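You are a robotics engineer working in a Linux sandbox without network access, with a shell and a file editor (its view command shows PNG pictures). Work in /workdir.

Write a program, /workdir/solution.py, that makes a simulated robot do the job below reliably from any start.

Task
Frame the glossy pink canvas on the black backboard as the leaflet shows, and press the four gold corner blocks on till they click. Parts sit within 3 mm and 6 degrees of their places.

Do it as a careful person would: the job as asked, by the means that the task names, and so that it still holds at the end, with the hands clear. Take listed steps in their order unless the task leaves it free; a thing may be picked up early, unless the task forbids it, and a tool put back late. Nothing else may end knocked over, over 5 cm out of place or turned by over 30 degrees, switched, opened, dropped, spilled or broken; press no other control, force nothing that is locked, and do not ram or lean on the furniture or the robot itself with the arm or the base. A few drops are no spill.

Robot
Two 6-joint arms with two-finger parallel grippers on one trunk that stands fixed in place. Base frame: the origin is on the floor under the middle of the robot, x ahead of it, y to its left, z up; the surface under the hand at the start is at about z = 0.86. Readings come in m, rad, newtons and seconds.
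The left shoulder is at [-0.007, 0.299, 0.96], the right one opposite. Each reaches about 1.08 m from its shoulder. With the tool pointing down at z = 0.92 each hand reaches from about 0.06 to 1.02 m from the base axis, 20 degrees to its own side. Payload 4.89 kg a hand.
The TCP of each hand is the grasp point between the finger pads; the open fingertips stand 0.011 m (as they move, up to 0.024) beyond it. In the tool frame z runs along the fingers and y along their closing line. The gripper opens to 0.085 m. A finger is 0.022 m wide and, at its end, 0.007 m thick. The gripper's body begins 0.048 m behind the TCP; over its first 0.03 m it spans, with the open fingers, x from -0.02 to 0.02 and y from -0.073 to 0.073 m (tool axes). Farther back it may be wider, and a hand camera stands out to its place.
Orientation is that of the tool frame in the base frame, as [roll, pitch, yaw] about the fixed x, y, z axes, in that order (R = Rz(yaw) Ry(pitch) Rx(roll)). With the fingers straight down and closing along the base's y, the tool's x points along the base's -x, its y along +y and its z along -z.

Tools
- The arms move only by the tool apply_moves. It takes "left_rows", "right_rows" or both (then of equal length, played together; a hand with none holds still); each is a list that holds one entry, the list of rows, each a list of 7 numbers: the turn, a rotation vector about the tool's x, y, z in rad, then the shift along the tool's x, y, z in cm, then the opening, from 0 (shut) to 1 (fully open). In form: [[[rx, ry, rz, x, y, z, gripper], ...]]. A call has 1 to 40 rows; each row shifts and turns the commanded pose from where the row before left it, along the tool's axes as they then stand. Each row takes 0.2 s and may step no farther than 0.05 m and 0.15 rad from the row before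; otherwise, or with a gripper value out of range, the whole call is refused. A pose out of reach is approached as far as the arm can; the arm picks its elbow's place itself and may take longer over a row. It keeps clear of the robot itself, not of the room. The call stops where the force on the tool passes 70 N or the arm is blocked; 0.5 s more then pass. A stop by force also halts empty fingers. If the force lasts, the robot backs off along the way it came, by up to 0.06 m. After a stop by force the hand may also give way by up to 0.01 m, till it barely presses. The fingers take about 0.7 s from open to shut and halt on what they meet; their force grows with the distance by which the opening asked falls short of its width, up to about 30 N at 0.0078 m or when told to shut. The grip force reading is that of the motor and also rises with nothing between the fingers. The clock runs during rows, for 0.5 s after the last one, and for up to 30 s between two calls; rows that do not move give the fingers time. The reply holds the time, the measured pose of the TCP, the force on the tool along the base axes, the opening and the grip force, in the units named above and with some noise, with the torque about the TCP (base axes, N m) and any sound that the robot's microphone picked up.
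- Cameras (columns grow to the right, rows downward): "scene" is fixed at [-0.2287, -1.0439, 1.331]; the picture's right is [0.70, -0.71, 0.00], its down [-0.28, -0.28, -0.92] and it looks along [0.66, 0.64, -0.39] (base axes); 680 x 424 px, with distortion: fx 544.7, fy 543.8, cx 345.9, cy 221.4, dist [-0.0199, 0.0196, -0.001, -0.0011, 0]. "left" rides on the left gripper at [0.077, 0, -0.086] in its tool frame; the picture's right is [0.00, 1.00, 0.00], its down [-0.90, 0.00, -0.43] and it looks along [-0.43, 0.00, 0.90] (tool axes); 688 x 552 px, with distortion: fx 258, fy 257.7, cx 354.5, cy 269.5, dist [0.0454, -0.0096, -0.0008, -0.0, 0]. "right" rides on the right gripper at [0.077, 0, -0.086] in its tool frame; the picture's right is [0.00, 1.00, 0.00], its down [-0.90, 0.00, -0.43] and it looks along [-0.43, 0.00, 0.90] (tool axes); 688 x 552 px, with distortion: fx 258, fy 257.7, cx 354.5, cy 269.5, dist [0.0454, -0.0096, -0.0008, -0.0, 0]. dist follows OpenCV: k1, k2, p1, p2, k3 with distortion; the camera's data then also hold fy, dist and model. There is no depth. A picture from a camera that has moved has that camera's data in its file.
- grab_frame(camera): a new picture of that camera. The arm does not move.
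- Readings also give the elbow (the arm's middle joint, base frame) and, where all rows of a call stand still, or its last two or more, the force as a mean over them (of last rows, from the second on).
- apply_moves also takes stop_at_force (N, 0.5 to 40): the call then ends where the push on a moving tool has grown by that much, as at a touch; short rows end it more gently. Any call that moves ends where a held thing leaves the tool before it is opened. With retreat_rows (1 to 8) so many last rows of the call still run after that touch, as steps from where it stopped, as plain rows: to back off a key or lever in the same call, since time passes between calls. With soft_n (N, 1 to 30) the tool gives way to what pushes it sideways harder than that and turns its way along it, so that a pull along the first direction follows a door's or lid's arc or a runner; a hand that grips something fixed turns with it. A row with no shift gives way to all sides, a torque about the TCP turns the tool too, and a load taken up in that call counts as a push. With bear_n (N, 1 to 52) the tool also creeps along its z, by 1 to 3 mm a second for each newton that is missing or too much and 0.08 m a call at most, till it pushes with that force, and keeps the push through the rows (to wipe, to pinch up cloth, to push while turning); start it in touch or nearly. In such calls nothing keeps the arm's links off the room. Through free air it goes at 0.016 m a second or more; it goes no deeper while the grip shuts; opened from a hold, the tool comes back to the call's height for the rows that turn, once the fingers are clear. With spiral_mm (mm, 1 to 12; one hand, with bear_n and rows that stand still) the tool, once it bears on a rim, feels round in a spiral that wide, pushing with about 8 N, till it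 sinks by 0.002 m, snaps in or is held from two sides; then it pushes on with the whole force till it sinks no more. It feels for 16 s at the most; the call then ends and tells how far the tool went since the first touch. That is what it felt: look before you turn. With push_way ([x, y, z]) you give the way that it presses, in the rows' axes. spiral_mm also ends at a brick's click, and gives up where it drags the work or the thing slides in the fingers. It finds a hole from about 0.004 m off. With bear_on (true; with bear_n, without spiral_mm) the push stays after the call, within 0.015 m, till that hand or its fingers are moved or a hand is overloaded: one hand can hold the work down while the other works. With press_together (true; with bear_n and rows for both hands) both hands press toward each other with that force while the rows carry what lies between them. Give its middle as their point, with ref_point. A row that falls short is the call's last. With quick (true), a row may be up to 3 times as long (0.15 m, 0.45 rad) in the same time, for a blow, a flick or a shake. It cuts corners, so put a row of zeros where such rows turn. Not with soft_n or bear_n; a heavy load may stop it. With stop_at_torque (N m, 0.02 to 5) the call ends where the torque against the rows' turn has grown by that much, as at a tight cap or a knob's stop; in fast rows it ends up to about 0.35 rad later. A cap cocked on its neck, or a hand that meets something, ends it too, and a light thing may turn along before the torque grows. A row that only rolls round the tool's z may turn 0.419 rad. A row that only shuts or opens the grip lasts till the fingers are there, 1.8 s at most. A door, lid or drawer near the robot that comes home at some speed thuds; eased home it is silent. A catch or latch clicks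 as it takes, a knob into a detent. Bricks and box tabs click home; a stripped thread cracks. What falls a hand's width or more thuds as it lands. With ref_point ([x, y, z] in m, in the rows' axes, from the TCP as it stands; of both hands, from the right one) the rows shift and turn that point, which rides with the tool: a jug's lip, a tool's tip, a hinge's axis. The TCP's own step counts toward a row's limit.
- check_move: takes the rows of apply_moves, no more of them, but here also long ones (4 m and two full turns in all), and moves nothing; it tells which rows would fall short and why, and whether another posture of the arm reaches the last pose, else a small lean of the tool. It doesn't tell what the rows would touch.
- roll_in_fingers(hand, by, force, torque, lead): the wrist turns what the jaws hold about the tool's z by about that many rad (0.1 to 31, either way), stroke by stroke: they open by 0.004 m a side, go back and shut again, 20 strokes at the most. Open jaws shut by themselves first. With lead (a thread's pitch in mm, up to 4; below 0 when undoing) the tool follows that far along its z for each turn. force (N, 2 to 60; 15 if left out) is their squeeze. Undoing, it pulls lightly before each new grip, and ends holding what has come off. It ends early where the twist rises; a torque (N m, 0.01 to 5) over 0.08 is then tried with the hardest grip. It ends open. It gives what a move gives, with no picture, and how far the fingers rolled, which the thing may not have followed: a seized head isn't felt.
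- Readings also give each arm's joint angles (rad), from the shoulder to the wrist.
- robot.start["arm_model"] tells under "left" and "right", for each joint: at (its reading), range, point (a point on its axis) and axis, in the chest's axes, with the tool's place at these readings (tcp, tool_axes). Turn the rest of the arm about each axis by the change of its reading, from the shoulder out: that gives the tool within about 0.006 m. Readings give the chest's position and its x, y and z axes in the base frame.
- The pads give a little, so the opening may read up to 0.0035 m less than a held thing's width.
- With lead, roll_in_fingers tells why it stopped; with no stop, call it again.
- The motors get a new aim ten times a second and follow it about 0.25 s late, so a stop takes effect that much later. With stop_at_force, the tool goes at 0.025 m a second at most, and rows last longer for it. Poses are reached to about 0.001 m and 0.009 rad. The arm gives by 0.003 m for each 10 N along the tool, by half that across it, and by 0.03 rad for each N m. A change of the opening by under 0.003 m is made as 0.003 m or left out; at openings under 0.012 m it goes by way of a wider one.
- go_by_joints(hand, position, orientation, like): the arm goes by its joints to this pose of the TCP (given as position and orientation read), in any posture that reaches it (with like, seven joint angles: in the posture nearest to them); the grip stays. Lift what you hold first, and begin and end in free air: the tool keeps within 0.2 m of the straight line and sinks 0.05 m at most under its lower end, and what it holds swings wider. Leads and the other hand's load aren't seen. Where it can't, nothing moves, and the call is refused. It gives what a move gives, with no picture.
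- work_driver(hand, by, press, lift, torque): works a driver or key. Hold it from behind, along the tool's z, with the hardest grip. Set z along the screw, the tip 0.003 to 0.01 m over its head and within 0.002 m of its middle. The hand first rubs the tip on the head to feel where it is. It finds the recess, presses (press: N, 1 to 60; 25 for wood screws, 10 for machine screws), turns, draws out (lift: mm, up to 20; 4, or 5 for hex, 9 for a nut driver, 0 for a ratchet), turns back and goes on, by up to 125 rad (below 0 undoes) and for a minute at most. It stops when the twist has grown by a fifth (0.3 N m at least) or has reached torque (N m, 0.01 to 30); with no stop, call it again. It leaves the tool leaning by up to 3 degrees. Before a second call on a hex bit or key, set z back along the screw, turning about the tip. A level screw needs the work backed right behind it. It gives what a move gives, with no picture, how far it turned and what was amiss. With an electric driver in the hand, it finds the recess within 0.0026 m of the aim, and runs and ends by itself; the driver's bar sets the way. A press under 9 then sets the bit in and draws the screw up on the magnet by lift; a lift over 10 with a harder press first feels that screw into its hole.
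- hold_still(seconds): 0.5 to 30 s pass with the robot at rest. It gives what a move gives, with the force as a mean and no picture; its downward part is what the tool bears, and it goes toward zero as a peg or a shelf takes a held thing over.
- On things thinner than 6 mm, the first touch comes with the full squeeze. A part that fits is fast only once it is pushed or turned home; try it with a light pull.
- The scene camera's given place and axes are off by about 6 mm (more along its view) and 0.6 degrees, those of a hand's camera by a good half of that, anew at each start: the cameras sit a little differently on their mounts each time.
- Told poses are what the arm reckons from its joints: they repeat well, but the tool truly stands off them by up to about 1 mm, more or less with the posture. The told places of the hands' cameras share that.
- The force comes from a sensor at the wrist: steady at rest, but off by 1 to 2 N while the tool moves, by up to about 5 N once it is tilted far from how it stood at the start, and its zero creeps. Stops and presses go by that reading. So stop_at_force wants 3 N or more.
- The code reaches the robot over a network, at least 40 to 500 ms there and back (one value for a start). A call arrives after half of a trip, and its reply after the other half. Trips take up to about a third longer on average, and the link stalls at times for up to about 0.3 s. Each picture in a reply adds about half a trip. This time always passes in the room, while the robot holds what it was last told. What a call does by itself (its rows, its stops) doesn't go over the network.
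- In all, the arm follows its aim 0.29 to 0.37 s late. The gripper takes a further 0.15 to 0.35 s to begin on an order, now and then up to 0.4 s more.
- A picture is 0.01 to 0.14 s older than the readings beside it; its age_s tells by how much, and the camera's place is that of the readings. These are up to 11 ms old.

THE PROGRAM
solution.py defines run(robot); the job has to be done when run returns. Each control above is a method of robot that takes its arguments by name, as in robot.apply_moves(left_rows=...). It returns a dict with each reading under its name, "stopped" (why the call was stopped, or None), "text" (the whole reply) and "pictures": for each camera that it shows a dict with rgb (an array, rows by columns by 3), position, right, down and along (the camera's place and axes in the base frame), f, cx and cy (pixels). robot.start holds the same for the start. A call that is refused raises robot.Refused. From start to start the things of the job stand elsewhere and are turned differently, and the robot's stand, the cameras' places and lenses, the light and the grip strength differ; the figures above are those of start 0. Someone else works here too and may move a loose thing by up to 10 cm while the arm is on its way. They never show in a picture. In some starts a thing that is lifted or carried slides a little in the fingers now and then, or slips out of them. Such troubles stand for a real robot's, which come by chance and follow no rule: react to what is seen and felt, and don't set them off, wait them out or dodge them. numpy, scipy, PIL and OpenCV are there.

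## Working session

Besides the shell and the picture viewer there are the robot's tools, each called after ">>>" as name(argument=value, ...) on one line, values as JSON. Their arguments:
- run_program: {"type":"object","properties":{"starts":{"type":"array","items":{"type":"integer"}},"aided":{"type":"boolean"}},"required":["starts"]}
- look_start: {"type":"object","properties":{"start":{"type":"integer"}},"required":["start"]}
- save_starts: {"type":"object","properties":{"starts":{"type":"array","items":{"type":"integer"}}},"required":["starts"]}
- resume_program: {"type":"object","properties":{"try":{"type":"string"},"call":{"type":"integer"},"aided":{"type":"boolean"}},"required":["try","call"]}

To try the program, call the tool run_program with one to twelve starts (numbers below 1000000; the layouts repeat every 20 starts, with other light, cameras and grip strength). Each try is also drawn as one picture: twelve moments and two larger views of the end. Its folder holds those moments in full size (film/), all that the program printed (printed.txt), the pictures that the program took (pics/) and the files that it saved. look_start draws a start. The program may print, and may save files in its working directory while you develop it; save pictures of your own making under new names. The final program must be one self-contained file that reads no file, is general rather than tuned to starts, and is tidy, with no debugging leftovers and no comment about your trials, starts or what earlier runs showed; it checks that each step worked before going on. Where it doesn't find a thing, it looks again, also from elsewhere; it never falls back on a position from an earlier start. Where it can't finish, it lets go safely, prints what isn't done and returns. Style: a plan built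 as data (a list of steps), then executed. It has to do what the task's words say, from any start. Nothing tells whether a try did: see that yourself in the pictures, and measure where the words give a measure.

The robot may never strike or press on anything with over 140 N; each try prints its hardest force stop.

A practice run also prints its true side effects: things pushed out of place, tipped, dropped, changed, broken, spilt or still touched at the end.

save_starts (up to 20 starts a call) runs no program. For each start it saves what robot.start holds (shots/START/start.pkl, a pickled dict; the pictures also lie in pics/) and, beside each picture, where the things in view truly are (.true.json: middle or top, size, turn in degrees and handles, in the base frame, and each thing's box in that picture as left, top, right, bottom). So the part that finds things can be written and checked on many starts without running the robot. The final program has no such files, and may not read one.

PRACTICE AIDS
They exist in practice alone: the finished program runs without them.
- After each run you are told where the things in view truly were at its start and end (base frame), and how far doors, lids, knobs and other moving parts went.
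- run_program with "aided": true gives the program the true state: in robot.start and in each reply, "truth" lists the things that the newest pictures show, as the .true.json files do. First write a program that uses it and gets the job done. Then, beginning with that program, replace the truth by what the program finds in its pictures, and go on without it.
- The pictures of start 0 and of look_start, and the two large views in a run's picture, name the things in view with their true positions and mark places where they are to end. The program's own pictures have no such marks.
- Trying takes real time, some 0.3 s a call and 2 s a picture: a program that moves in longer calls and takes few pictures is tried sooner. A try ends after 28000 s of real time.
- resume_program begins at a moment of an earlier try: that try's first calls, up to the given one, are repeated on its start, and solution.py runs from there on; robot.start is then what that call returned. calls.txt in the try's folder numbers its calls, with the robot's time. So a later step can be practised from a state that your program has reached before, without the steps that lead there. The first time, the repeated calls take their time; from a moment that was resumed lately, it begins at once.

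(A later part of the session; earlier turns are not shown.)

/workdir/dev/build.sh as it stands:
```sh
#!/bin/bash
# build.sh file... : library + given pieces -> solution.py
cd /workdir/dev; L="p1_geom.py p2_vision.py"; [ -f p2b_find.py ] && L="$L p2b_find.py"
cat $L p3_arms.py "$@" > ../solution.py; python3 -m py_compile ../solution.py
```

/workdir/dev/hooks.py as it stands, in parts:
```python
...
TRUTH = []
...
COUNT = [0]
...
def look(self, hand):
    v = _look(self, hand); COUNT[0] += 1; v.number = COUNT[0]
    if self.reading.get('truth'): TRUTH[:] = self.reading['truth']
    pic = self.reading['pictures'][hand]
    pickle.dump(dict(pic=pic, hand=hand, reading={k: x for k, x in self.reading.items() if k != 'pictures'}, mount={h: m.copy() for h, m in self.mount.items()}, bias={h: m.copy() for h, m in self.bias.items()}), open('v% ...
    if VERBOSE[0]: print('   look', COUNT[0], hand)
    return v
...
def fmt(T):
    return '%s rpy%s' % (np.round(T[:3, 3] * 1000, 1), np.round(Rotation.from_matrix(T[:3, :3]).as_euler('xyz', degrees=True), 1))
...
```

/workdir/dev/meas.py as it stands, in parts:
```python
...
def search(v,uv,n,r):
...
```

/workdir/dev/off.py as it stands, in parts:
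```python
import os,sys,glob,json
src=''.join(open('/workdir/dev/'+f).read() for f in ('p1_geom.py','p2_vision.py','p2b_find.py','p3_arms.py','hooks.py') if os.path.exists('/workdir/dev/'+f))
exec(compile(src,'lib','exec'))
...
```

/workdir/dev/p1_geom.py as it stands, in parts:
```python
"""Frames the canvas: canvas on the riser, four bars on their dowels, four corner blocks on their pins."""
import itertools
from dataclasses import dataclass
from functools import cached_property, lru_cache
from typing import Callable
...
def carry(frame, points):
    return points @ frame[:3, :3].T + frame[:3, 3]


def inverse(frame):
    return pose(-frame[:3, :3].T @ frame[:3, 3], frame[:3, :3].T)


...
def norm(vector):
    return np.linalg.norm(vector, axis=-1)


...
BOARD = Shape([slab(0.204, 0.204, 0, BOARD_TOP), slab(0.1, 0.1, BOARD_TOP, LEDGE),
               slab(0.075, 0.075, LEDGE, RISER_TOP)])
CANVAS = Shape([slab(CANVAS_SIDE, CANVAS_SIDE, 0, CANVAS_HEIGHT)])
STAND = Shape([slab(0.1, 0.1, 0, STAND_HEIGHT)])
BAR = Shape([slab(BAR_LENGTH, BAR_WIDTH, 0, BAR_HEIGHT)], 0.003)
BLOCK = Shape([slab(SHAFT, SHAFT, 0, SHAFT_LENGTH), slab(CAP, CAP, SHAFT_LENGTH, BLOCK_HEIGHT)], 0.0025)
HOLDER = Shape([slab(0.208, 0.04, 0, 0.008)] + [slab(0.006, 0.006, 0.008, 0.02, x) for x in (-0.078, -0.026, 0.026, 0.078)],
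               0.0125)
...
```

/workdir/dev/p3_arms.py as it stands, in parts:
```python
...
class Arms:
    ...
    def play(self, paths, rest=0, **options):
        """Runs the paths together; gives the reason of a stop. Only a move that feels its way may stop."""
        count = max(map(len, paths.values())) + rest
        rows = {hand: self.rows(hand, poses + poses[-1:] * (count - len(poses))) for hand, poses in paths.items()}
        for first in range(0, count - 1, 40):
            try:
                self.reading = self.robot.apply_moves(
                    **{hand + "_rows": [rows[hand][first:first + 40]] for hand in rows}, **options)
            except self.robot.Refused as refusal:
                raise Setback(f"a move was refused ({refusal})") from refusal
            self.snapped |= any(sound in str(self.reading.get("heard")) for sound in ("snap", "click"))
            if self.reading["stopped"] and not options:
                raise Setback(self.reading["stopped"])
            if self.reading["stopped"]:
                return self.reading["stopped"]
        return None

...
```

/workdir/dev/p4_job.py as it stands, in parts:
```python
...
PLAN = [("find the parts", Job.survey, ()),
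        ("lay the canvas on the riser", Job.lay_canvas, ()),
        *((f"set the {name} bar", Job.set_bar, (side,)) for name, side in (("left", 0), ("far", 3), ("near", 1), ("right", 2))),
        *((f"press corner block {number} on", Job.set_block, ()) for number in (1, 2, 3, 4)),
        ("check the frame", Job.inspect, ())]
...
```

```bash
cd /workdir/dev; cat p4_job.py
```

```text
# ---------------------------------------------------------------- parts and holds

@dataclass(frozen=True, eq=False)
class Hold:
    """A way to grip a part, in its frame: the line along the pads, the way in, the fingertips' place, the width."""
    line: np.ndarray
    way: np.ndarray
    tips: np.ndarray
    width: float
    sets: bool
    reluctance: float = 0.0

    def tool(self, flip):
        line = self.line * flip
        return pose(self.tips - self.way * tip_reach(self.width), np.array([line, np.cross(self.way, line), self.way]).T)


@dataclass(frozen=True, eq=False)
class Kind:
    """A kind of part: its look, the ways it rests (pose, height of its top, turn that repeats it) and its holds."""
    name: str
    shape: Shape
    tint: Callable
    count: int
    rests: tuple
    doubt: tuple = (0.004, 0.004, 0.0007, 0.005, 0.005, 0.04)
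    holds: tuple = ()


@dataclass(eq=False)
class Part:
    kind: Kind
    pose: np.ndarray

    @property
    def pivot(self):
        return pose(carry(self.pose, self.kind.shape.points.mean(0)))


BLOCK_LYING = pose(Z * 0.013, turn(Y * np.radians(84))) @ pose(-Z * 0.028)
CANVASES = Kind("canvas", CANVAS, pink, 1, ((pose(Z * STAND_HEIGHT), STAND_HEIGHT + CANVAS_HEIGHT, QUARTER),))
BARS = Kind("bar", BAR, brown, 4, ((ITSELF, BAR_HEIGHT, np.pi),),
            holds=tuple(Hold(X, -Z, np.array([x, 0, BAR_HEIGHT - 0.012]), BAR_WIDTH, True, (x / 0.015) ** 2)
                        for x in (0, -0.015, 0.015, -0.03, 0.03)))
BLOCKS = Kind("corner block", BLOCK, gold, 4, ((BLOCK_LYING, 0.021, 2 * np.pi),), (0.004, 0.004, 0.003, 0.1, 0.1, 0.1),
              (*(Hold(Z, way, Z * z + way * 0.002, SHAFT, False, abs(z - 0.021) * 100)
                 for way in (X, Y, -X, -Y) for z in (0.021, 0.016, 0.011, 0.025)),
               *(Hold(line, -Z, Z * (SHAFT_LENGTH - 0.003), CAP, True) for line in (X, Y))))
HOLDERS = Kind("holder", HOLDER, pale, 1, ((ITSELF, 0.008, np.pi),))
STANDS = Kind("painting block", STAND, pale, 1, ((ITSELF, STAND_HEIGHT, QUARTER),))

HEADING_LIMIT = 2.1
IN_HAND_DOUBT, IN_HAND_SLIDE = (0.003, 0.0015, 0.002, 0.008, 0.03, 0.008), (0.025, 0, 0.01, 0, 0.5, 0)
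BOARD_DOUBT = (0.005, 0.005, 0.002, 0.008, 0.008, 0.03)
SEEN = 0.45


def squared_to(frame, yaw=0.0):
    """The frame of a square thing, turned by quarter turns as near to that yaw as it gets."""
    return frame @ flat(0, 0, 0, wrapped(yaw_of(frame) - yaw, QUARTER) - (yaw_of(frame) - yaw))


def levelled(frame):
    return flat(*frame[:3, 3], yaw_of(frame))


def nearest_views(views, frame, count):
    seeing = [view for view in views if view.in_sight(frame[None, :3, 3])[0]] or views
    return sorted(seeing, key=lambda view: gap(view.camera(), frame))[:count]


def grips(part):
    """The tool's poses that grip a resting part from above, each with its hold and a reluctance to use it."""
    for hold in part.kind.holds:
        if (part.pose[:3, :3] @ hold.way)[2] > -0.65:
            continue
        leans = (0,) if hold.sets else (0, -0.15, 0.15, -0.3, 0.3)
        for flip, tilt, lean in itertools.product((1, -1), (0, -0.2, 0.2, -0.4, 0.4), leans):
            line = part.pose[:3, :3] @ hold.line * flip
            heading = np.arctan2(line[1], line[0])
            if abs(heading) < HEADING_LIMIT and (hold.width != CAP or not tilt):
                axes = pointing(heading, np.arcsin(line[2]) + tilt, lean)
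                tips = carry(part.pose, hold.tips) + Z * 0.011 * abs(tilt) * hold.sets
                reluctance = hold.reluctance + (tilt / 0.2) ** 2 + (lean / 0.12) ** 2 + (heading / 2) ** 2
                yield pose(tips - axes[:, 2] * tip_reach(hold.width), axes), hold, reluctance


def cradle(canvas, squeeze, depth, opening=0.045, tilt=0.22):
    """Both tools' poses with the fingers' edges at two sides of the canvas, that far past its lower edges."""
    edge = pose((0.011, 0, max(depth, 0) - tip_reach(opening)))
    return {hand: canvas @ pose((0, side * (CANVAS_SIDE - squeeze) / 2, max(-depth, 0)), pointing(-side * QUARTER, tilt)) @ edge
            for hand, side in SIDE.items()}


# ---------------------------------------------------------------- the job

SURVEY = [{"left": pose((x, y, z), pointing(0, -0.08)), "right": pose((x, y - 0.6, z), pointing(0, -0.08))}
          for x, z, ys in ((0.47, 1.25, (0.09, 0.3, 0.51)), (0.61, 1.23, (0.51, 0.3, 0.09)), (0.75, 1.18, (0.09, 0.3, 0.51)))
          for y in ys]
PARKED = {hand: pose((0.36, side * 0.42, 1.18), pointing(0)) for hand, side in SIDE.items()}


class Job:
    def __init__(self, robot):
        self.arms = Arms(robot)
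        self.board, self.clutter, self.calibrated = None, None, False
        self.mounted = [(BOARD, ITSELF)]
        self.loose = []
        self.held = {}

    # ------------------------------------------------------------ knowing the table

    def things(self, apart=None):
        """Shapes and poses of all that is known to stand on the table."""
        carried = [part for part, _ in self.held.values()]
        return ([(shape, self.board @ seat) for shape, seat in self.mounted]
                + [(part.kind.shape, part.pose) for part in self.loose if part is not apart and part not in carried])

    def near(self, frame, apart=None):
        return [(shape, place) for shape, place in self.things(apart) if shape.distance(carry(inverse(place), frame[None, :3, 3])) < 0.12]

    def survey(self):
        """Looks the table over and finds the board, the loose parts and the clutter."""
        views = []
        for station in SURVEY:
            self.arms.move_both(station)
            views += [self.arms.look(hand) for hand in HANDS]
        self.arms.move_both(PARKED)
        if not self.calibrated:
            for hand in HANDS:
                learn_table_tone([view for view in views if view.hand == hand])
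        self.find_board(views)
        close_views = [] if self.calibrated else self.calibrate()
        self.loose = []
        for kind in (CANVASES, BARS, BLOCKS, HOLDERS):
            self.find(kind, views)
        if self.of_kind(CANVASES):
            self.loose.append(Part(STANDS, at_height(levelled(self.of_kind(CANVASES)[0].pose), TABLE)))
        else:
            self.find(STANDS, views)
        self.clutter = Clutter(views + close_views, self.things())

    def of_kind(self, kind):
        return [part for part in self.loose if part.kind is kind]

    def find_board(self, views):
        if len(self.mounted) == 1:
            spots = spot(views, BOARD, black, ITSELF, BOARD_TOP, QUARTER, 3)
        else:
            spots = spot(views, CANVAS, pink, CANVAS_SEAT, LEDGE + CANVAS_HEIGHT, QUARTER, 3)
        starts = [at_height(frame, TABLE) for frame, _ in spots]
        starts = [squared_to(frame, 0 if self.board is None else yaw_of(self.board)) for frame in starts]
        fits = [fit(nearest_views(views, frame, 5), self.mounted, frame, CANVASES.doubt) for frame in starts]
        board, share = max(fits, key=lambda found: found[1])
        if self.calibrated and share < SEEN:
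            raise Setback("the backboard is not to be seen")
        self.board = at_height(levelled(board), TABLE)

    def calibrate(self):
        """Learns from the bare board how each camera sits on its hand and how the two arms disagree."""
        arms, boards, all_views = self.arms, {}, []
        for hand, side in SIDE.items():
            views, above = [], pose((*self.board[:2, 3], 1.16), pointing(0))
            arms.move(hand, above)
            for heading, tilt, distance in ((side * 1.5, -0.15, 0.21), (0, 0.3, 0.24), (-side * 1.5, -0.15, 0.21)):
                arms.move(hand, eye_on(self.board[:3, 3] + Z * 0.02, distance, heading, tilt))
                views.append(arms.look(hand))
            arms.move(hand, above, PARKED[hand])
            arms.mount[hand][:] = 0
            boards[hand], share = fit(views, self.mounted, self.board, (0.005, 0.005, 0.003, 0.002, 0.002, 0.03),
                                      reaches=(14, 10, 7, 5, 3, 2, 2), mount=arms.mount[hand])
            if share < 0.7:
                arms.mount[hand][:] = 0
                raise Setback("the backboard is not where it was")
            all_views += views
        if gap(*boards.values()) > 0.006:
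            raise Setback("the backboard has moved")
        middle = np.append(np.mean([board[:2, 3] for board in boards.values()], 0), TABLE)
        for hand in HANDS:
            arms.bias[hand][:] = middle - boards[hand][:3, 3]
        self.board, self.calibrated = flat(*middle, np.mean([yaw_of(board) for board in boards.values()])), True
        return all_views

    def find(self, kind, views):
        """Adds the parts of a kind that the pictures show and that are not on the board yet."""
        wanted = kind.count - sum(shape is kind.shape for shape, _ in self.mounted)
        found = []
        for rest, level, period in kind.rests if wanted else ():
            for frame, score in spot(views, kind.shape, kind.tint, rest, level, period, 2 * wanted + 2):
                part = Part(kind, frame)
                best = nearest_views(views, part.pivot, 5)
                part.pose, share = locate(best, [(kind.shape, ITSELF)], frame, part.pivot, kind.doubt, self.near(frame))
                found.append((score * share, part))
        for merit, part in sorted(found, key=lambda item: -item[0]):
            inner = carry(part.pose, kind.shape.skin)
            overlap = max(np.mean(shape.distance(carry(inverse(place), inner)) < -0.003) for shape, place in self.things())
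            twin = any(gap(part.pivot, other.pivot) < 0.017 for other in self.of_kind(kind))
            if merit > 0.4 and overlap < 0.1 and not twin and len(self.of_kind(kind)) < wanted:
                self.loose.append(part)

    def sight_board(self, views, hiding):
        """The board's pose as these pictures have it."""
        others = [*hiding, *self.things()[len(self.mounted):]]
        parts = [(shape, seat) for shape, seat in self.mounted if shape is not CANVAS]
        others += [(shape, self.board @ seat) for shape, seat in self.mounted if shape is CANVAS]
        board, share = fit(views, parts, self.board, BOARD_DOUBT, others, reaches=(12, 8, 6, 4, 3, 2, 2))
        if share < 0.6:
            raise Setback("the backboard is not where it was")
        self.board = at_height(levelled(board), TABLE)
        return board

    # ------------------------------------------------------------ moving among things

    def crowding(self, points, things):
        """How much the points crowd the table, the clutter and the given things; 0 with room all round."""
        margin = np.interp(points[:, 2], (TABLE + 0.04, TABLE + 0.12), (0.008, 0.03))
        total = (ramp(self.clutter.distance(points), margin, 0) ** 2).sum()
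        total += (ramp(points[:, 2], TABLE + 0.003, TABLE - 0.002) ** 2).sum()
        for shape, frame in things:
            local = carry(inverse(frame), points)
            close = ((local > shape.boxes[:, 0].min(0) - 0.005) & (local < shape.boxes[:, 1].max(0) + 0.005)).all(1)
            total += (ramp(shape.distance(local[close]), 0.005, -0.001) ** 2).sum()
        return total

    def travel(self, hand, goal):
        """Goes up, over and down to the goal, no higher than it takes to pass clear of everything."""
        arms, here = self.arms, self.arms.pose(hand)
        points = hand_points(round(max(arms.opening(hand), arms.grip[hand]), 3))[::3]
        if hand in self.held:
            part, in_tool = self.held[hand]
            points = np.concatenate([points, carry(in_tool, part.kind.shape.skin[::3])])
        points = np.concatenate([points, points[points[:, 2] > 0] + Z * 0.008])
        things = self.things() + [(gripper_shape(0.06), arms.pose(OTHER[hand]))]
        lowest, routes = max(here[2, 3], goal[2, 3]), []
        for height in np.arange(lowest, max(lowest, 1.2) + 0.01, 0.02):
            up, over = at_height(here, height), at_height(goal, height)
            for delay, turning in enumerate(([], [pose(over[:3, 3], up[:3, :3])], [pose(up[:3, 3], over[:3, :3])])):
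                goals = [up, *turning, over, goal]
                crowding = sum(self.crowding(carry(frame, points), things) for frame in arms.path(hand, goals, 0.015)[1:-1])
                routes.append((crowding + 20 * (height - lowest) + 0.1 * delay, goals))
            if min(cost for cost, _ in routes) < 20 * (height + 0.02 - lowest):
                break
        arms.move(hand, *min(routes, key=lambda route: route[0])[1], step=0.025 if hand in self.held else 0.04)
        if gap(arms.pose(hand), goal) > 0.02:
            raise Setback(f"the {hand} hand does not reach its place")

    def park(self, hand):
        if gap(self.arms.pose(hand), PARKED[hand]) > 0.02:
            self.travel(hand, PARKED[hand])

    # ------------------------------------------------------------ the canvas

    def lay_canvas(self):
        """Carries the canvas between both hands and lets it down on the riser."""
        arms, part = self.arms, self.next_part(CANVASES)
        part.pose = squared_to(part.pose, yaw_of(self.board))
        things, points = self.things(part), hand_points(0.045)
        depth = min((0.005, 0.001, -0.004, -0.009), key=lambda depth: -200 * depth + sum(
            self.crowding(carry(tool, points), things) for tool in cradle(part.pose, -0.008, depth).values()))
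        for hand, tool in cradle(part.pose, -0.02, depth).items():
            arms.grip[hand] = 0.045
            self.travel(hand, shifted(tool, Z * 0.07))
        views = [arms.look(hand) for hand in HANDS]
        self.sight(part, views)
        self.sight_board(views, [])
        arms.move_both(cradle(shifted(part.pose, Z * 0.03), -0.008, depth))
        if arms.move_both(cradle(part.pose, -0.008, depth), step=0.003, stop_at_force=5):
            raise Setback("something is in the way beside the canvas")
        grip = CanvasGrip(arms, part.pose, depth)
        try:
            grip.clamp()
            seat = self.board @ CANVAS_SEAT
            height = max(part.pose[2, 3], TABLE + RISER_TOP) + 0.018
            grip.go(at_height(part.pose, height), at_height(seat, height), shifted(seat, Z * 0.015))
            for _ in range(3):
                views = [arms.look(hand) for hand in HANDS]
                canvas = grip.sight(views)
                seat = levelled(self.sight_board(views, [(CANVAS, canvas)]) @ CANVAS_SEAT)
                correction = at_height(seat, canvas[2, 3]) @ inverse(levelled(canvas))
                grip.go(correction @ grip.frame)
                if gap(at_height(seat, canvas[2, 3]), canvas) < 0.0006:
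                    break
            grip.go(shifted(grip.frame, Z * (seat[2, 3] + 0.002 - canvas[2, 3])), feeling=True)
        except Setback:
            grip.put_back()
            raise
        finally:
            grip.release()
        self.mount(part, CANVAS_SEAT, [arms.look(hand) for hand in HANDS])
        for hand in HANDS:
            self.park(hand)

    # ------------------------------------------------------------ picking up
< truncated lines 296-326 >
...lf.park(OTHER[hand])
        _, tool, hold, arms.grip[hand] = self.best_grip(part)
        self.travel(hand, tool @ pose(-Z * 0.09))
        self.sight(part, [arms.look(hand)])
        _, tool, hold, arms.grip[hand] = self.best_grip(part)
        self.travel(hand, tool @ pose(-Z * 0.045))
        before = part.pose
        self.sight(part, [arms.look(hand)])
        tool = shifted(tool, (carry(part.pose, hold.tips) - carry(before, hold.tips)) * (1, 1, 0))
        arms.move(hand, tool @ pose(-Z * 0.03))
        left = arms.feel(hand, tool)
        if left > 0.006:
            raise Setback(f"something is in the way at the {part.kind.name}")
        if arms.reading["stopped"]:
            arms.back_off(hand, 0.0015)
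        self.close_on(hand, part, hold, part.pose)
        arms.back_off(hand, 0.04)
        self.regard(hand)
        return hand, hold

    def close_on(self, hand, part, hold, frame):
        width = self.arms.set_grip(hand, 0)
        if abs(width - hold.width) > 0.003:
            self.arms.set_grip(hand, max(width, hold.width) + 0.01)
            raise Setback(f"the fingers did not close on the {part.kind.name}")
        in_tool = inverse(self.arms.pose(hand)) @ frame
        line = in_tool[:3, :3] @ hold.line
        pitch = np.arctan2(-line[2], line[0])
        tips = carry(in_tool, hold.tips) * (1, 0, 1)
        axes = min((turn(Y * pitch) @ turn(X * k * QUARTER) @ hold.tool(1)[:3, :3].T for k in range(4)),
                   key=lambda axes: norm(rotvec(axes.T @ in_tool[:3, :3])))
        self.held[hand] = part, pose(tips - axes @ hold.tips, axes)

    def regard(self, hand, wide=IN_HAND_SLIDE):
        """Sees how the part sits in the fingers; gives the picture and the part's pose."""
        part, in_tool = self.held[hand]
        if self.arms.opening(hand) < 0.012:
            raise Setback(f"the {part.kind.name} has slipped out")
        view = self.arms.look(hand)
        frame, share = locate([view], [(part.kind.shape, ITSELF)], view.tool @ in_tool, view.tool @ pose(Z * 0.018),
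                              IN_HAND_DOUBT, wide=wide)
        if share < SEEN:
            raise Setback(f"the {part.kind.name} does not sit in the fingers as it should")
        self.held[hand] = part, inverse(view.tool) @ frame
        return view, frame

    def hand_over(self, giver):
        """Passes the part to the other hand, which takes it by the hold that sets it; gives that hand."""
        arms, taker = self.arms, OTHER[giver]
        part, in_tool = self.held[giver]
        giving = inverse(in_tool)
        hold = min((hold for hold in part.kind.holds if hold.sets),
                   key=lambda hold: hold.reluctance + abs(hold.line @ giving[:3, 2]))
        down, across = unit(giving[:3, 2] + hold.way), unit(giving[:3, 2] - hold.way) * SIDE[giver]
        axes = np.array([np.cross(across, down), -across, -down])
        taking = min((hold.tool(flip) for flip in (1, -1)), key=lambda tool: (axes @ tool[:3, 0])[0])
        points = np.concatenate([carry(tool, hand_points(0.05)) for tool in (giving, taking)])
        places = [(self.board[:3, 3] + (x, y, z), 10 * abs(x) + 10 * abs(y - 0.2) + 30 * z)
                  for x in (0.02, -0.03, 0.07) for y in (0.2, 0.15, 0.25, 0) for z in (0.11, 0.14, 0.18)]
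        shown = min(((pose(place - axes @ hold.tips, axes), cost) for place, cost in places),
                    key=lambda item: item[1] + self.crowding(carry(item[0], points), self.things()))[0]
        self.travel(giver, shown @ giving)
        frame = self.regard(giver)[1]
        arms.grip[taker] = hold.width + 0.02
        self.travel(taker, frame @ taking @ pose(-Z * 0.1))
        arms.move(taker, frame @ taking @ pose(-Z * 0.035), step=0.02)
        frame = self.regard(giver)[1]
        frame, share = locate([arms.look(taker)], [(part.kind.shape, ITSELF)], frame, arms.pose(taker) @ pose(Z * 0.055),
                              (0.003, 0.003, 0.002, 0.015, 0.015, 0.015))
        if share < SEEN or arms.feel(taker, frame @ taking) > 0.004:
            raise Setback(f"the {taker} hand does not get at the {part.kind.name}")
        self.close_on(taker, part, hold, frame)
        del self.held[giver]
        arms.set_grip(giver, arms.opening(giver) + 0.022)
        arms.back_off(giver, 0.07)
        self.park(giver)
        return taker

    # ------------------------------------------------------------ setting in

    def insert(self, hand, seats, outward, peg):
        """Lets the held part down on its pegs, in the one of the equal seats that suits the wrist; gives the seat."""
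        arms, (part, in_tool) = self.arms, self.held[hand]
        seat = min(seats, key=lambda seat: abs(swing_and_heading(self.board @ seat @ inverse(in_tool))[1]))
        hover = shifted(self.board @ seat, Z * (peg + 0.006) + self.board[:3, :3] @ outward * 0.006)
        self.travel(hand, at_height(hover, TABLE + BOARD_TOP + BLOCK_HEIGHT + 0.012) @ inverse(in_tool))
        self.regard(hand)
        if arms.feel(hand, hover @ inverse(self.held[hand][1])) > 0.004:
            raise Setback(f"something is in the {part.kind.name}'s way")
        for spiral in (3, 4, 5):
            for wide in (IN_HAND_SLIDE, None, None):
                view, frame = self.regard(hand, wide)
                goal = levelled(self.sight_board([view], [(part.kind.shape, frame)]) @ seat)
                miss = inverse(goal) @ frame
                goal = goal @ inverse(self.held[hand][1])
                if norm(miss[:2, 3]) < 0.0006 and norm(rotvec(miss)) < 0.015:
                    break
                arms.move(hand, shifted(goal, Z * (peg + 0.004)), step=0.01)
            arms.feel(hand, shifted(goal, -Z * 0.003))
            if arms.pose(hand)[2, 3] - goal[2, 3] > peg - 0.006:
                arms.bear(hand, 12, spiral_mm=spiral)
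            view, frame = self.regard(hand)
            miss = inverse(self.sight_board([view], [(part.kind.shape, frame)]) @ seat) @ frame
            if norm(miss[:2, 3]) < 0.003 and miss[2, 3] < peg - 0.005 and norm(rotvec(miss)) < 0.07:
                del self.held[hand]
                part.pose = frame
                arms.set_grip(hand, arms.opening(hand) + 0.011)
                return seat
            arms.move(hand, shifted(goal, Z * (peg + 0.006)), step=0.005)
        raise Setback(f"the {part.kind.name} does not go on")

    def misfit(self, shape, seat, views):
        """By how much a part on the board lies off its seat, as a share of what is allowed, and its pose."""
        place = self.board @ seat
        others = [thing for thing in self.near(place) if gap(thing[1], place) > 0.02 or thing[0] is not shape]
        frame, share = locate(views, [(shape, ITSELF)], place, pose(carry(place, shape.points.mean(0))),
                              (0.002, 0.002, 0.003, 0.02, 0.02, 0.02), others)
        miss = inverse(self.sight_board(views, [(shape, frame)]) @ seat) @ frame
        return max(norm(miss[:2, 3]) / 0.003, abs(miss[2, 3]) / 0.004, norm(rotvec(miss)) / 0.07, SEEN / max(share, 0.01))

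    def mount(self, part, seat, views):
        """Counts a part as set, if the pictures show it in its seat."""
        self.loose.remove(part)
        if self.misfit(part.kind.shape, seat, views) > 1:
            raise Setback(f"the {part.kind.name} does not sit in its place")
        self.mounted.append((part.kind.shape, seat))

    def set_bar(self, side):
        part = self.next_part(BARS)
        hand, hold = self.pick(part)
        seats = [BAR_SEATS[side] @ flat(0, 0, 0, yaw) for yaw in (0, np.pi)]
        seat = self.insert(hand, seats, BAR_SEATS[side][:3, 1], DOWEL_TOP - BOARD_TOP)
        self.arms.back_off(hand, 0.04)
        self.mount(part, seat, [self.arms.look(hand)])

    def set_block(self):
        arms, part = self.arms, self.next_part(BLOCKS)
        hand, hold = self.pick(part)
        if not hold.sets:
            hand = self.hand_over(hand)
        free = [seat for seat in BLOCK_SEATS if all(gap(seat, taken) > 0.01 for _, taken in self.mounted)]
        corner = min(free, key=lambda seat: gap(self.board @ seat, PARKED[hand]))
        arms.snapped = False
        seat = self.insert(hand, [corner @ flat(0, 0, 0, k * QUARTER) for k in range(4)], corner[:3, :3] @ (X + Y),
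                           PIN_TOP - BOARD_TOP)
        arms.back_off(hand, 0.03)
        arms.set_grip(hand, 0)
        heading = swing_and_heading(arms.pose(hand))[1]
        top = pose(carry(self.board @ seat, Z * (BLOCK_HEIGHT + 0.003 + tip_reach(0))), pointing(heading))
        arms.move(hand, shifted(top, Z * 0.014))
        arms.feel(hand, shifted(top, -Z * 0.005), 4)
        for force in (24, 34, 45):
            arms.bear(hand, force)
            if arms.snapped:
                break
        arms.back_off(hand, 0.06)
        if not arms.snapped:
            raise Setback("the corner block does not click")
        self.mount(part, seat, [arms.look(hand)])

    def inspect(self):
        """Looks at the finished frame from both sides."""
        views = []
        for hand, side in SIDE.items():
            self.park(OTHER[hand])
            self.travel(hand, eye_on(self.board[:3, 3] + Z * 0.04, 0.24, -side * 1.0, 0.25))
            views.append(self.arms.look(hand))
        for shape, seat in self.mounted[1:]:
            if self.misfit(shape, seat, views) > 1:
                raise Setback("a part has left its place")

    # ------------------------------------------------------------ setbacks

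    def put_down(self, hand):
        """Sets the held part down on free table, the way up that suits the hold, and lets go."""
        arms, (part, in_tool) = self.arms, self.held[hand]
        rests = [flat(0, 0, TABLE, yaw) @ rest for rest in (ITSELF, *(rest for rest, *_ in part.kind.rests))
                 for yaw in np.arange(8) * np.pi / 4]
        points = np.concatenate([carry(inverse(in_tool), hand_points(0.06)), part.kind.shape.skin * (1.5, 1.5, 1) + Z * 0.004])
        self.held.pop(hand)
        arms.set_grip(hand, arms.opening(hand) + 0.015)

    def free_hands(self):
        """Lets go of everything safely and takes both hands away."""
        arms = self.arms
        for hand in sorted(HANDS, key=lambda hand: hand in self.held):
            if hand in self.held and arms.opening(hand) > 0.012:
                self.put_down(hand)
            self.held.pop(hand, None)
            if gap(arms.pose(hand), PARKED[hand]) > 0.02:
                if arms.pose(hand)[2, 3] < 1.1:
                    arms.back_off(hand, 0.05)
                if self.clutter:
                    self.park(hand)
                else:
                    arms.move(hand, at_height(arms.pose(hand), 1.18), PARKED[hand])

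    def attempt(self, step, arguments, tries=4):
        """Does a step; after a setback it frees the hands, looks the table over again and starts anew."""
        for number in range(tries):
            try:
                if number:
                    self.free_hands()
                if number and step is not Job.survey:
                    self.survey()
                step(self, *arguments)
                return True
            except Setback as setback:
                print("Setback:", setback)
        return False


class CanvasGrip:
    """The canvas clamped lightly between the finger edges of both hands."""
    PUSH, STIFFNESS = 5.0, 900.0

    def __init__(self, arms, frame, depth):
        self.arms, self.frame, self.home, self.depth, self.squeeze = arms, frame, frame, depth, -0.008
        self.idle = 0.0
        arms.play({hand: [arms.pose(hand)] for hand in HANDS}, rest=3)
        self.idle = self.push()

    def push(self):
        return (self.arms.force("left") - self.arms.force("right")) @ self.frame[:3, 1] / 2 - self.idle

    def shift(self, frames, **options):
        tools = [cradle(frame, self.squeeze, self.depth) for frame in frames]
        paths = {hand: [self.arms.pose(hand)] + [tool[hand] for tool in tools] for hand in HANDS}
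        self.frame = frames[-1]
        return self.arms.play(paths, **options)

    def clamp(self):
        """Closes in till the push is right."""
        for _ in range(8):
            if abs(self.push() - self.PUSH) < 1:
                return
            if self.squeeze > 0.014:
                break
            self.squeeze += np.clip((self.PUSH - self.push()) / self.STIFFNESS, -0.002, 0.005)
            self.shift([self.frame], rest=3)
        raise Setback("the canvas is not between the hands")

    def go(self, *goals, feeling=False):
        """Carries the canvas slowly through the goals, minding the push on the way."""
        for goal in goals:
            start, change = self.frame, inverse(self.frame) @ goal
            count = int(max(gap(start, goal) / 0.004, norm(rotvec(change)) / 0.02)) + 1
            frames = [start @ pose(change[:3, 3] * t, turn(rotvec(change) * t)) for t in np.arange(1, count + 1) / count]
            if feeling:
                self.shift(frames, stop_at_force=5)
                return
            for first in range(0, count, 15):
                self.shift(frames[first:first + 15], rest=3)
                self.clamp()

    def sight(self, views):
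        """The canvas's pose; it gives a little between the hands."""
        shapes = [Shape([slab(CANVAS_SIDE, CANVAS_SIDE - give, 0, CANVAS_HEIGHT)]) for give in (0, 0.002, 0.004, 0.006)]
        frame, share = max((fit(views, [(shape, ITSELF)], self.frame, (0.003, 0.003, 0.002, 0.02, 0.02, 0.02)) for shape in shapes),
                           key=lambda found: found[1])
        if share < SEEN:
            raise Setback("the canvas has slipped")
        return frame

    def put_back(self):
        if self.push() > 2:
            height = max(self.frame[2, 3], self.home[2, 3] + 0.018)
            self.go(at_height(self.frame, height), at_height(self.home, height))
            self.go(self.home, feeling=True)

    def release(self):
        for shift in (lambda side: self.frame[:3, 1] * side * (0.006 + max(self.squeeze, 0) / 2), lambda side: Z * 0.07):
            self.arms.move_both({hand: shifted(self.arms.pose(hand), shift(side)) for hand, side in SIDE.items()}, step=0.01)


PLAN = [("find the parts", Job.survey, ()),
        ("lay the canvas on the riser", Job.lay_canvas, ()),
        *((f"set the {name} bar", Job.set_bar, (side,)) for name, side in (("left", 0), ("far", 3), ("near", 1), ("right", 2))),
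        *((f"press corner block {number} on", Job.set_block, ()) for number in (1, 2, 3, 4)),
        ("check the frame", Job.inspect, ())]


def run(robot):
    job = Job(robot)
    for number, (_, step, arguments) in enumerate(PLAN):
        if not job.attempt(step, arguments):
            print("Not done:", "; ".join(words for words, *_ in PLAN[number:]))
            break
    else:
        print("The canvas is framed and the four corner blocks have clicked.")
    job.attempt(Job.free_hands, (), tries=1)
```

```bash
cd /workdir/dev; sed -n 290,330p p4_job.py; cat e7.py; ls ../runs; cat ../runs/008*/printed.txt | tail -40
```

```text
            grip.release()
        self.mount(part, CANVAS_SEAT, [arms.look(hand) for hand in HANDS])
        for hand in HANDS:
            self.park(hand)

    # ------------------------------------------------------------ picking up

    def next_part(self, kind):
        if not self.of_kind(kind):
            raise Setback(f"no {kind.name} is to be seen")
        return min(self.of_kind(kind), key=lambda part: self.best_grip(part)[0] if kind.holds else 0)

    def best_grip(self, part):
        """The grip that crowds the neighbours least: its cost, the tool's pose, the hold and the opening."""
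        things, choices = self.near(part.pose, part), []
        for tool, hold, reluctance in grips(part):
            for spare in (0.018, 0.011):
                points = hand_points(hold.width + spare)
                points = np.concatenate([points, points[::3] - Z * 0.04])
                cost = reluctance + (spare < 0.015) + self.crowding(carry(tool, points), things)
                choices.append((cost, tool, hold, hold.width + spare))
        if not choices:
            raise Setback(f"the {part.kind.name} lies where it can't be gripped")
        return min(choices, key=lambda choice: choice[0])

    def sight(self, part, views, wide=None):
        """Takes a resting part's pose from close pictures."""
        part.pose, share = locate(views, [(part.kind.shape, ITSELF)], part.pose, part.pivot, part.kind.doubt,
                                  self.near(part.pose, part), wide)
        if share < SEEN:
            raise Setback(f"the {part.kind.name} is not where it was")

    def pick(self, part):
        """Takes a part off the table, with the hand on its side of the board; gives the hand and the hold."""
        arms = self.arms
        hand = "left" if part.pivot[1, 3] > self.board[1, 3] + (0.1 if part.kind is BARS else -0.05) else "right"
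        self.park(OTHER[hand])
        _, tool, hold, arms.grip[hand] = self.best_grip(part)
        self.travel(hand, tool @ pose(-Z * 0.09))
        self.sight(part, [arms.look(hand)])
        _, tool, hold, arms.grip[hand] = self.best_grip(part)
def preset(a):
    a.mount['left'][:]=[0.0018,0.0007,0.0003,-0.0007,0.0031,0.0012]; a.mount['right'][:]=[-0.0043,0.0015,-0.006,-0.0007,0.0009,0.0035]
    a.bias['left'][:]=[-.0007,.001,.0015]; a.bias['right'][:]=[.0007,-.001,.0007]
def tr(name,near):
    t=min([t for t in TRUTH if t['name']==name],key=lambda t:norm(np.array(t['centre'])-near[:3,3])); print('TRUE',name,t['centre'],t['yaw'],t['tilt'])
def run(robot):
    a = Arms(robot); preset(a); h='right'; VERBOSE[0]=False
    board=flat(.3905,-.171,.86,-.002)
    a.move('left',at_height(a.pose('left'),1.1),pose((.38,.2,1.14),pointing(0)))
    a.move(h,at_height(a.pose(h),1.0))
    parts=[(BOARD,ITSELF)]
    bars=[flat(.406,-.305,.86,0),flat(.395,-.351,.86,-.05),flat(.401,-.39,.86,0),flat(.443,-.447,.86,-.21)]
    for k,(bar,seat) in enumerate(zip(bars,(2,1,0,3))):
        G=pose((0,0,BAR_HEIGHT-.012+tip_reach(.018)),DOWN)
        a.grip[h]=.034
        a.move(h,at_height(a.pose(h),.99),shifted(bar@G,Z*.05)); v=a.look(h)
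        bar,s=fit([v],[(BAR,ITSELF)],bar,(.005,.005,.0003,.002,.002,.03),[(BAR,b) for b in bars[k+1:]])
        a.move(h,bar@G,step=.02); a.set_grip(h,0)
        a.move(h,shifted(a.pose(h),Z*.07),step=.02)
        S=BAR_SEATS[seat]; out=(board@S)[:3,1]
        if abs(yaw_of(board@S))>2: S=S@flat(0,0,0,np.pi)
        a.move(h,at_height(shifted(board@S@G,out*.005),.995),shifted(board@S@G,Z*.018+out*.005))
        def measure():
            v=a.look(h); cv=(CANVAS,board@CANVAS_SEAT)
            held,s1=fit([v],[(BAR,ITSELF)],v.tool@inverse(G),(.004,.001,.002,.005,.02,.005))
            b,s2=fit([v],parts,board,(.005,.005,.002,.008,.008,.03),[cv,(BAR,held)])
            print(v.number,'inhand',fmt(inverse(v.tool@inverse(G))@held),'%.2f'%s1,'board','%.2f'%s2,'rel',fmt(inverse(b@S)@held)); return v,held,b
        v,held,b=measure()
        seatp=b@S; seatp=flat(*seatp[:3,3],yaw_of(seatp))
        goal=seatp@inverse(held)@v.tool
        a.move(h,shifted(goal,Z*.016)); v,held,b=measure()
        a.move(h,shifted(goal,-Z*.002),step=.003,stop_at_force=5)
        height=a.pose(h)[2,3]-goal[2,3]; print('  height',height*1000)
        if height>.007:
            a.play({h:[a.pose(h)]},rest=5,bear_n=12,spiral_mm=3)
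            print('  rel to goal',fmt(inverse(goal)@a.pose(h)), a.reading['stopped'])
        v,held,b=measure()
        a.set_grip(h,.028); a.move(h,shifted(a.pose(h),Z*.05)); v=a.look(h); tr('frame bar',board@S)
        parts.append((BAR,S)); board=flat(*b[:2,3],TABLE,yaw_of(b))
    a.move(h,eye_on(board[:3,3]+Z*.02,.24,0,-.15)); v=a.look(h); print(fmt(board))
    # blocks
    VERBOSE[0]=True
    a.move('right',pose((.4,-.3,1.08),pointing(0)))
    for blk,seat in (((.342,.2,.873,-116,84),1),((.537,.275,.873,98,84),0)):
        g,t='left','right'
        B=true_poses([dict(name='corner block',centre=blk[:3],yaw=blk[3],tilt=blk[4])],'corner block')[0]
        axis=B[:3,2]; az=wrapped(np.arctan2(axis[1],axis[0]),np.pi) 
        if seat==0: az=wrapped(az+np.pi)
        def grasp(B): return pose(carry(B,np.array([0,0,.022]))+Z*(tip_reach(.02)-.003),pointing(az))
        a.grip[g]=.04
        a.move(g,at_height(a.pose(g),1.05),at_height(grasp(B),1.05),shifted(grasp(B),Z*.05)); v=a.look(g)
        B,s=fit([v],[(BLOCK,ITSELF)],B,(.001,.005,.005,.05,.03,.03)); print('block',fmt(B),s)
        a.move(g,shifted(grasp(B),Z*.018)); a.move(g,grasp(B),step=.005,stop_at_force=6); a.set_grip(g,0)
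        G=inverse(B)@a.pose(g)
        a.move(g,at_height(a.pose(g),1.0),step=.02); v=a.look(g)
        B,s=fit([v],[(BLOCK,ITSELF)],v.tool@inverse(G),(.003,.002,.003,.03,.06,.03)); print('inhand',fmt(G@inverse(v.tool)@B),s); G=inverse(B)@v.tool
        capside=np.sign(v.tool[:3,0]@B[:3,2])
        Pg=pose((.38,.03,1.02),pointing(QUARTER*capside,-capside*np.pi/4))
        a.move(g,Pg); v=a.look(g)
        B,s=fit([v],[(BLOCK,ITSELF)],v.tool@inverse(G),(.003,.002,.003,.03,.06,.03)); print('inhand',fmt(G@inverse(v.tool)@B),s,capside)
        T=[pose((0,0,.046+tip_reach(.03)),turn(Z*k*QUARTER)@DOWN) for k in range(4)]
        T=min(T,key=lambda T:(B@T)[0,0])
        a.grip[t]=.048
        a.move(t,B@T@pose((0,0,-.12)),B@T@pose((0,0,-.04))); v=a.look(t)
        B2,s=fit([v],[(BLOCK,ITSELF)],B,(.003,.003,.003,.02,.02,.02)); print('taker sees',fmt(inverse(B)@B2),s)
        a.move(t,B2@T,step=.008,stop_at_force=8); a.look(g); a.set_grip(t,0); a.set_grip(g,.045)
        a.move(g,a.pose(g)@pose((0,0,-.05))); v=a.look(t); vg=a.look(g)
        B,s=fit([v],[(BLOCK,ITSELF)],v.tool@inverse(T),(.003,.003,.003,.02,.02,.02)); print('taker holds',fmt(T@inverse(v.tool)@B),s)
        a.move(g,pose((.38,.25,1.1),pointing(0)))
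        S=BLOCK_SEATS[seat]; out=(board@S)[:3,:3]@np.array([1,1,0])
        S=min([S@flat(0,0,0,k*QUARTER) for k in range(4)],key=lambda S:abs(swing_and_heading(board@S@T)[1]))
        a.move(t,at_height(shifted(board@S@T,out*.004),1.02),shifted(board@S@T,Z*.021+out*.004))
        def measure():
            v=a.look(t); cv=(CANVAS,board@CANVAS_SEAT)
            held,s1=fit([v],[(BLOCK,ITSELF)],v.tool@inverse(T),(.002,.002,.002,.015,.015,.01))
            b,s2=fit([v],parts,board,(.005,.005,.002,.008,.008,.03),[cv,(BLOCK,held)])
            print(v.number,'inhand',fmt(inverse(v.tool@inverse(T))@held),'%.2f'%s1,'board',fmt(b),'%.2f'%s2,'rel',fmt(inverse(b@S)@held)); return v,held,b
        v,held,b=measure()
        seatp=b@S; seatp=flat(*seatp[:3,3],yaw_of(seatp)); goal=seatp@inverse(held)@v.tool
        a.move(t,shifted(goal,Z*.019)); v,held,b=measure()
        a.move(t,shifted(goal,-Z*.002),step=.003,stop_at_force=5)
        height=a.pose(t)[2,3]-goal[2,3]; print('  height',height*1000)
        if height>.011:
            a.play({t:[a.pose(t)]},rest=5,bear_n=12,spiral_mm=3); print('  rel to goal',fmt(inverse(goal)@a.pose(t)))
        measure(); tr('corner block',board@S)
        a.set_grip(t,.042); a.move(t,shifted(a.pose(t),Z*.025)); a.set_grip(t,0); a.look(t); tr('corner block',board@S)
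        a.move(t,shifted(goal,Z*.008),step=.003,stop_at_force=4)
        for f in (10,20,30):
            a.play({t:[a.pose(t)]},rest=10,bear_n=f); print('  height',(a.pose(t)[2,3]-goal[2,3])*1000)
        a.move(t,shifted(a.pose(t),Z*.07)); a.look(t); tr('corner block',board@S)
        a.move(t,pose((.4,-.3,1.08),pointing(0)))
002_start0
003_start0
004_start0
005_start0
006_start0
007_start0
008_start0
009_start11
009_start13
009_start17
009_start3
009_start6
009_start8
inhand [ 4.1  0.2 -0.3] rpy[-0.1 -3.7  0.7] 0.7792465317918177 1.0
   t232 r [ 377.5  -35.  1074.8] e[0.6 0.4 1.4] F[-0.6, -0.6, 0.7] op 48.0
   look 37 right
taker sees [-3.3  1.8 -3.7] rpy[-1.   1.9 -1. ] 0.8088521882862288
   t235 r [ 381.1  -10.3 1037.2] e[ 0.3 -0.2 -0.5] F[-0.9, -0.5, 0.2] op 48.0 stop_at_force
   look 38 left
   t238 r [ 381.1  -10.2 1037.3] e[0.  0.1 0.1] F[-0.9, -0.6, 0.3] op 30.0
   t239 l [ 379.4   30.7 1019.4] e[0. 0. 0.] F[0.4, -0.8, -0.4] op 45.2
   t240 l [ 378.7   66.1 1054.4] e[-0.6 -0.  -0.3] F[0.6, -1.3, -0.4] op 45.2
   look 39 right
   look 40 left
taker holds [-1.8 -2.3  2.8] rpy[-1.   1.6 -0.2] 0.8182425620271789
   t244 l [ 381.1  249.5 1101. ] e[ 1.1 -0.5  1. ] F[0.3, -0.8, -0.4] op 45.2
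   t247 r [485.  -75.  958.8] e[-0.3  0.6  0.1] F[-0.6, -0.7, 0.9] op 30.0
   look 41 right
41 inhand [-1.4 -0.4  1.4] rpy[-0.2  0.9 -0.2] 0.69 board [ 390.7 -171.   859.4] rpy[-0.3 -0.1 -0.4] 0.93 rel [-6.7  2.6 23.3] rpy[-0.   1.1  0.5]
   t248 r [482.7 -80.7 954.6] e[0.3 0.2 0.1] F[-0.1, 0.0, 0.6] op 30.0
   look 42 right
42 inhand [-1.2 -0.4  1. ] rpy[-0.1  0.6 -0.3] 0.68 board [ 390.4 -170.7  860. ] rpy[-0.   0.  -0.4] 0.89 rel [ 0.3  0.6 18. ] rpy[ 0.1 -0.2 -0.3]
   t251 r [483.3 -81.  938.5] e[ 0.9 -0.1  5. ] F[-0.2, 0.1, 1.6] op 30.0 stop_at_force stopped in row 8 (right hand): the force on the tool changed by as much as was asked; the commanded pose now lies on the row's line, as far along as the tool got
  height 3.0057265430807334
   look 43 right
43 inhand [-0.6 -0.2  1.1] rpy[ 0.   0.1 -0.4] 0.65 board [ 391.5 -171.3  858.3] rpy[-0.5 -0.3 -0.6] 0.94 rel [ 0.3 -0.1  3.8] rpy[-0.1 -0.3 -0.2]
TRUE corner block [0.482, -0.08, 0.902] 90.0 1
   t252 r [483.2 -81.1 938.5] e[-0.1 -0.1  0. ] F[-0.4, -0.3, 1.1] op 41.6
   t253 r [482.7 -81.4 963.2] e[-0.5 -0.3 -0.3] F[-0.6, -0.4, 0.0] op 41.6
   t255 r [482.8 -81.4 963.3] e[0.1 0.  0.1] F[-0.6, -0.2, 0.1] op 0.0
   look 44 right
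TRUE corner block [0.482, -0.079, 0.899] 90.0 0
   t257 r [482.9 -81.6 951.8] e[ 0.5 -0.7  8.3] F[-0.6, -0.5, 1.1] op 0.0 stop_at_force stopped in row 6 (right hand): the force on the tool changed by as much as was asked; the commanded pose now lies on the row's line, as far along as the tool got
   t260 r [483.2 -81.1 951.6] e[ 0.3  0.5 -0.2] F[-1.9, -1.3, 12.0] op 0.0 bear_n
  height 16.105726543080735
   t262 r [483.  -81.5 950.6] e[-0.2 -0.4 -1. ] F[-3.6, -2.7, 19.4] op 0.0 bear_n heard: snap
  height 15.105726543080733
   t265 r [483.4 -81.4 950.5] e[ 0.4  0.1 -0.1] F[-5.4, -4.2, 31.3] op 0.0 bear_n
  height 15.005726543080744
   t266 r [ 482.4  -81.  1007.7] e[ -1.    0.4 -12.8] F[-0.3, -0.4, -0.2] op 0.0
   look 45 right
TRUE corner block [0.482, -0.079, 0.898] 90.0 0
   t268 r [ 399.9 -300.1 1079.6] e[-0.1 -0.1 -0.4] F[-0.4, 0.0, 0.4] op 0.0
```

View /workdir/start0/pics/000_scene.png

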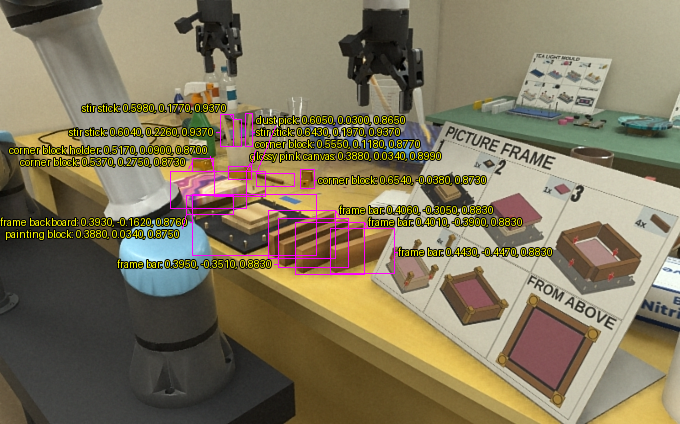

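```bash
cd /workdir/dev; python3 - <<'E'
import re
s=open('p3_arms.py').read()
s=s.replace('''self.snapped |= any(sound in str(self.reading.get("heard")) for sound in ("snap", "click"))''','''self.snapped |= bool(re.search("heard.*(snap|click)", self.reading["text"]))''')
open('p3_arms.py','w').write(s)
s=open('p1_geom.py').read()
s=s.replace("import itertools\n","import itertools\nimport re\n")
open('p1_geom.py','w').write(s)
s=open('hooks.py').read()
s=s.replace("bias={h: m.copy() for h, m in self.bias.items()})","bias={h: m.copy() for h, m in self.bias.items()}, tone={h: m.copy() for h, m in self.table_tone.items()})")
open('hooks.py','w').write(s)
E
cat > hooks2.py <<'E'


# ---- dev hooks 2
import traceback, sys
NAMES = {id(BOARD): 'frame backboard', id(CANVAS): 'glossy pink canvas', id(BAR): 'frame bar', id(BLOCK): 'corner block', id(HOLDER): 'corner block holder', id(STAND): 'painting block'}
MID = {id(BOARD): .016, id(CANVAS): .009, id(BAR): .023, id(BLOCK): .0285, id(HOLDER): .01, id(STAND): .015}
def versus(shape, frame):
    c = carry(frame, Z * MID.get(id(shape), .009))
    ts = [t for t in TRUTH if t['name'] == NAMES.get(id(shape), 'glossy pink canvas')]
    if not ts: return ''
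    t = min(ts, key=lambda t: norm(c - t['centre']))
    return 'err %s tyaw %s tilt %s' % (np.round((c - t['centre']) * 1000, 1), t['yaw'], t.get('tilt'))
_locate, _fit = locate, fit
DEPTH = [0]
def locate(views, parts, frame, pivot, doubt, others=(), wide=None):
    DEPTH[0] += 1; t = time.process_time()
    out, share = _locate(views, parts, frame, pivot, doubt, others, wide); DEPTH[0] -= 1
    print('  L', sys._getframe(1).f_code.co_name, NAMES.get(id(parts[0][0])), [v.number for v in views], '%.2f' % share, fmt(out), 'moved', fmt(inverse(frame) @ out), versus(parts[0][0], out), '%.1fs' % (time.process_time() - t))
    return out, share
def fit(views, parts, start, *a, **k):
    out, share = _fit(views, parts, start, *a, **k)
    if not DEPTH[0]: print('  F', sys._getframe(1).f_code.co_name, NAMES.get(id(parts[0][0])), [v.number for v in views], '%.2f' % share, fmt(out), versus(parts[0][0], out))
    return out, share
def traced(name):
    f = getattr(Job, name)
    def g(self, *a, **k):
        t = time.process_time()
        print('>>', name, *[x if isinstance(x, (str, int)) else fmt(x.pose) if isinstance(x, Part) else '' for x in a], 't%.0f' % self.arms.reading['clock'], 'call', CALLS[0])
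        r = f(self, *a, **k)
        if name == 'survey':
            for p in self.loose: print('   loose', p.kind.name, fmt(p.pose), versus(p.kind.shape, p.pose))
            pickle.dump(dict(board=self.board, loose=[(p.kind.name, p.pose) for p in self.loose], standing=np.packbits(self.clutter.standing), shape=self.clutter.standing.shape), open('survey%03d.pkl' % COUNT[0], 'wb'))
        if name in ('best_grip',): print('   grip cost %.1f' % r[0], fmt(r[1]), r[2].tips, r[3], '%.1fs' % (time.process_time() - t))
        if name in ('misfit',): print('   misfit %.2f' % r)
        return r
    g.__name__ = name
    setattr(Job, name, g); return f, g
SWAP = dict(traced(n) for n in dir(Job) if n in ('survey', 'calibrate', 'lay_canvas', 'pick', 'best_grip', 'hand_over', 'insert', 'misfit', 'set_bar', 'set_block', 'inspect', 'put_down', 'free_hands', 'press', 'take_up'))
PLAN[:] = [(w, SWAP.get(s, s), a) for w, s, a in PLAN]
CALLS = [0]
class Counting:
    def __init__(s, r): s.r = r
    def __getattr__(s, k):
        v = getattr(s.r, k)
        if k in ('apply_moves', 'grab_frame', 'hold_still', 'go_by_joints', 'check_move'):
            def f(*a, **kw):
                CALLS[0] += 1; return v(*a, **kw)
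            return f
        return v
_run = run
def run(robot):
    t = time.process_time()
    try: _run(Counting(robot))
    except Exception: print(traceback.format_exc())
    print('cpu %.0f' % (time.process_time() - t), 'calls', CALLS[0], 'looks', COUNT[0])
E
./build.sh hooks.py p4_job.py hooks2.py && python3 -m pyflakes ../solution.py 2>/dev/null; cd ..; python3 -c "import solution"
```

```text
(no output)
```

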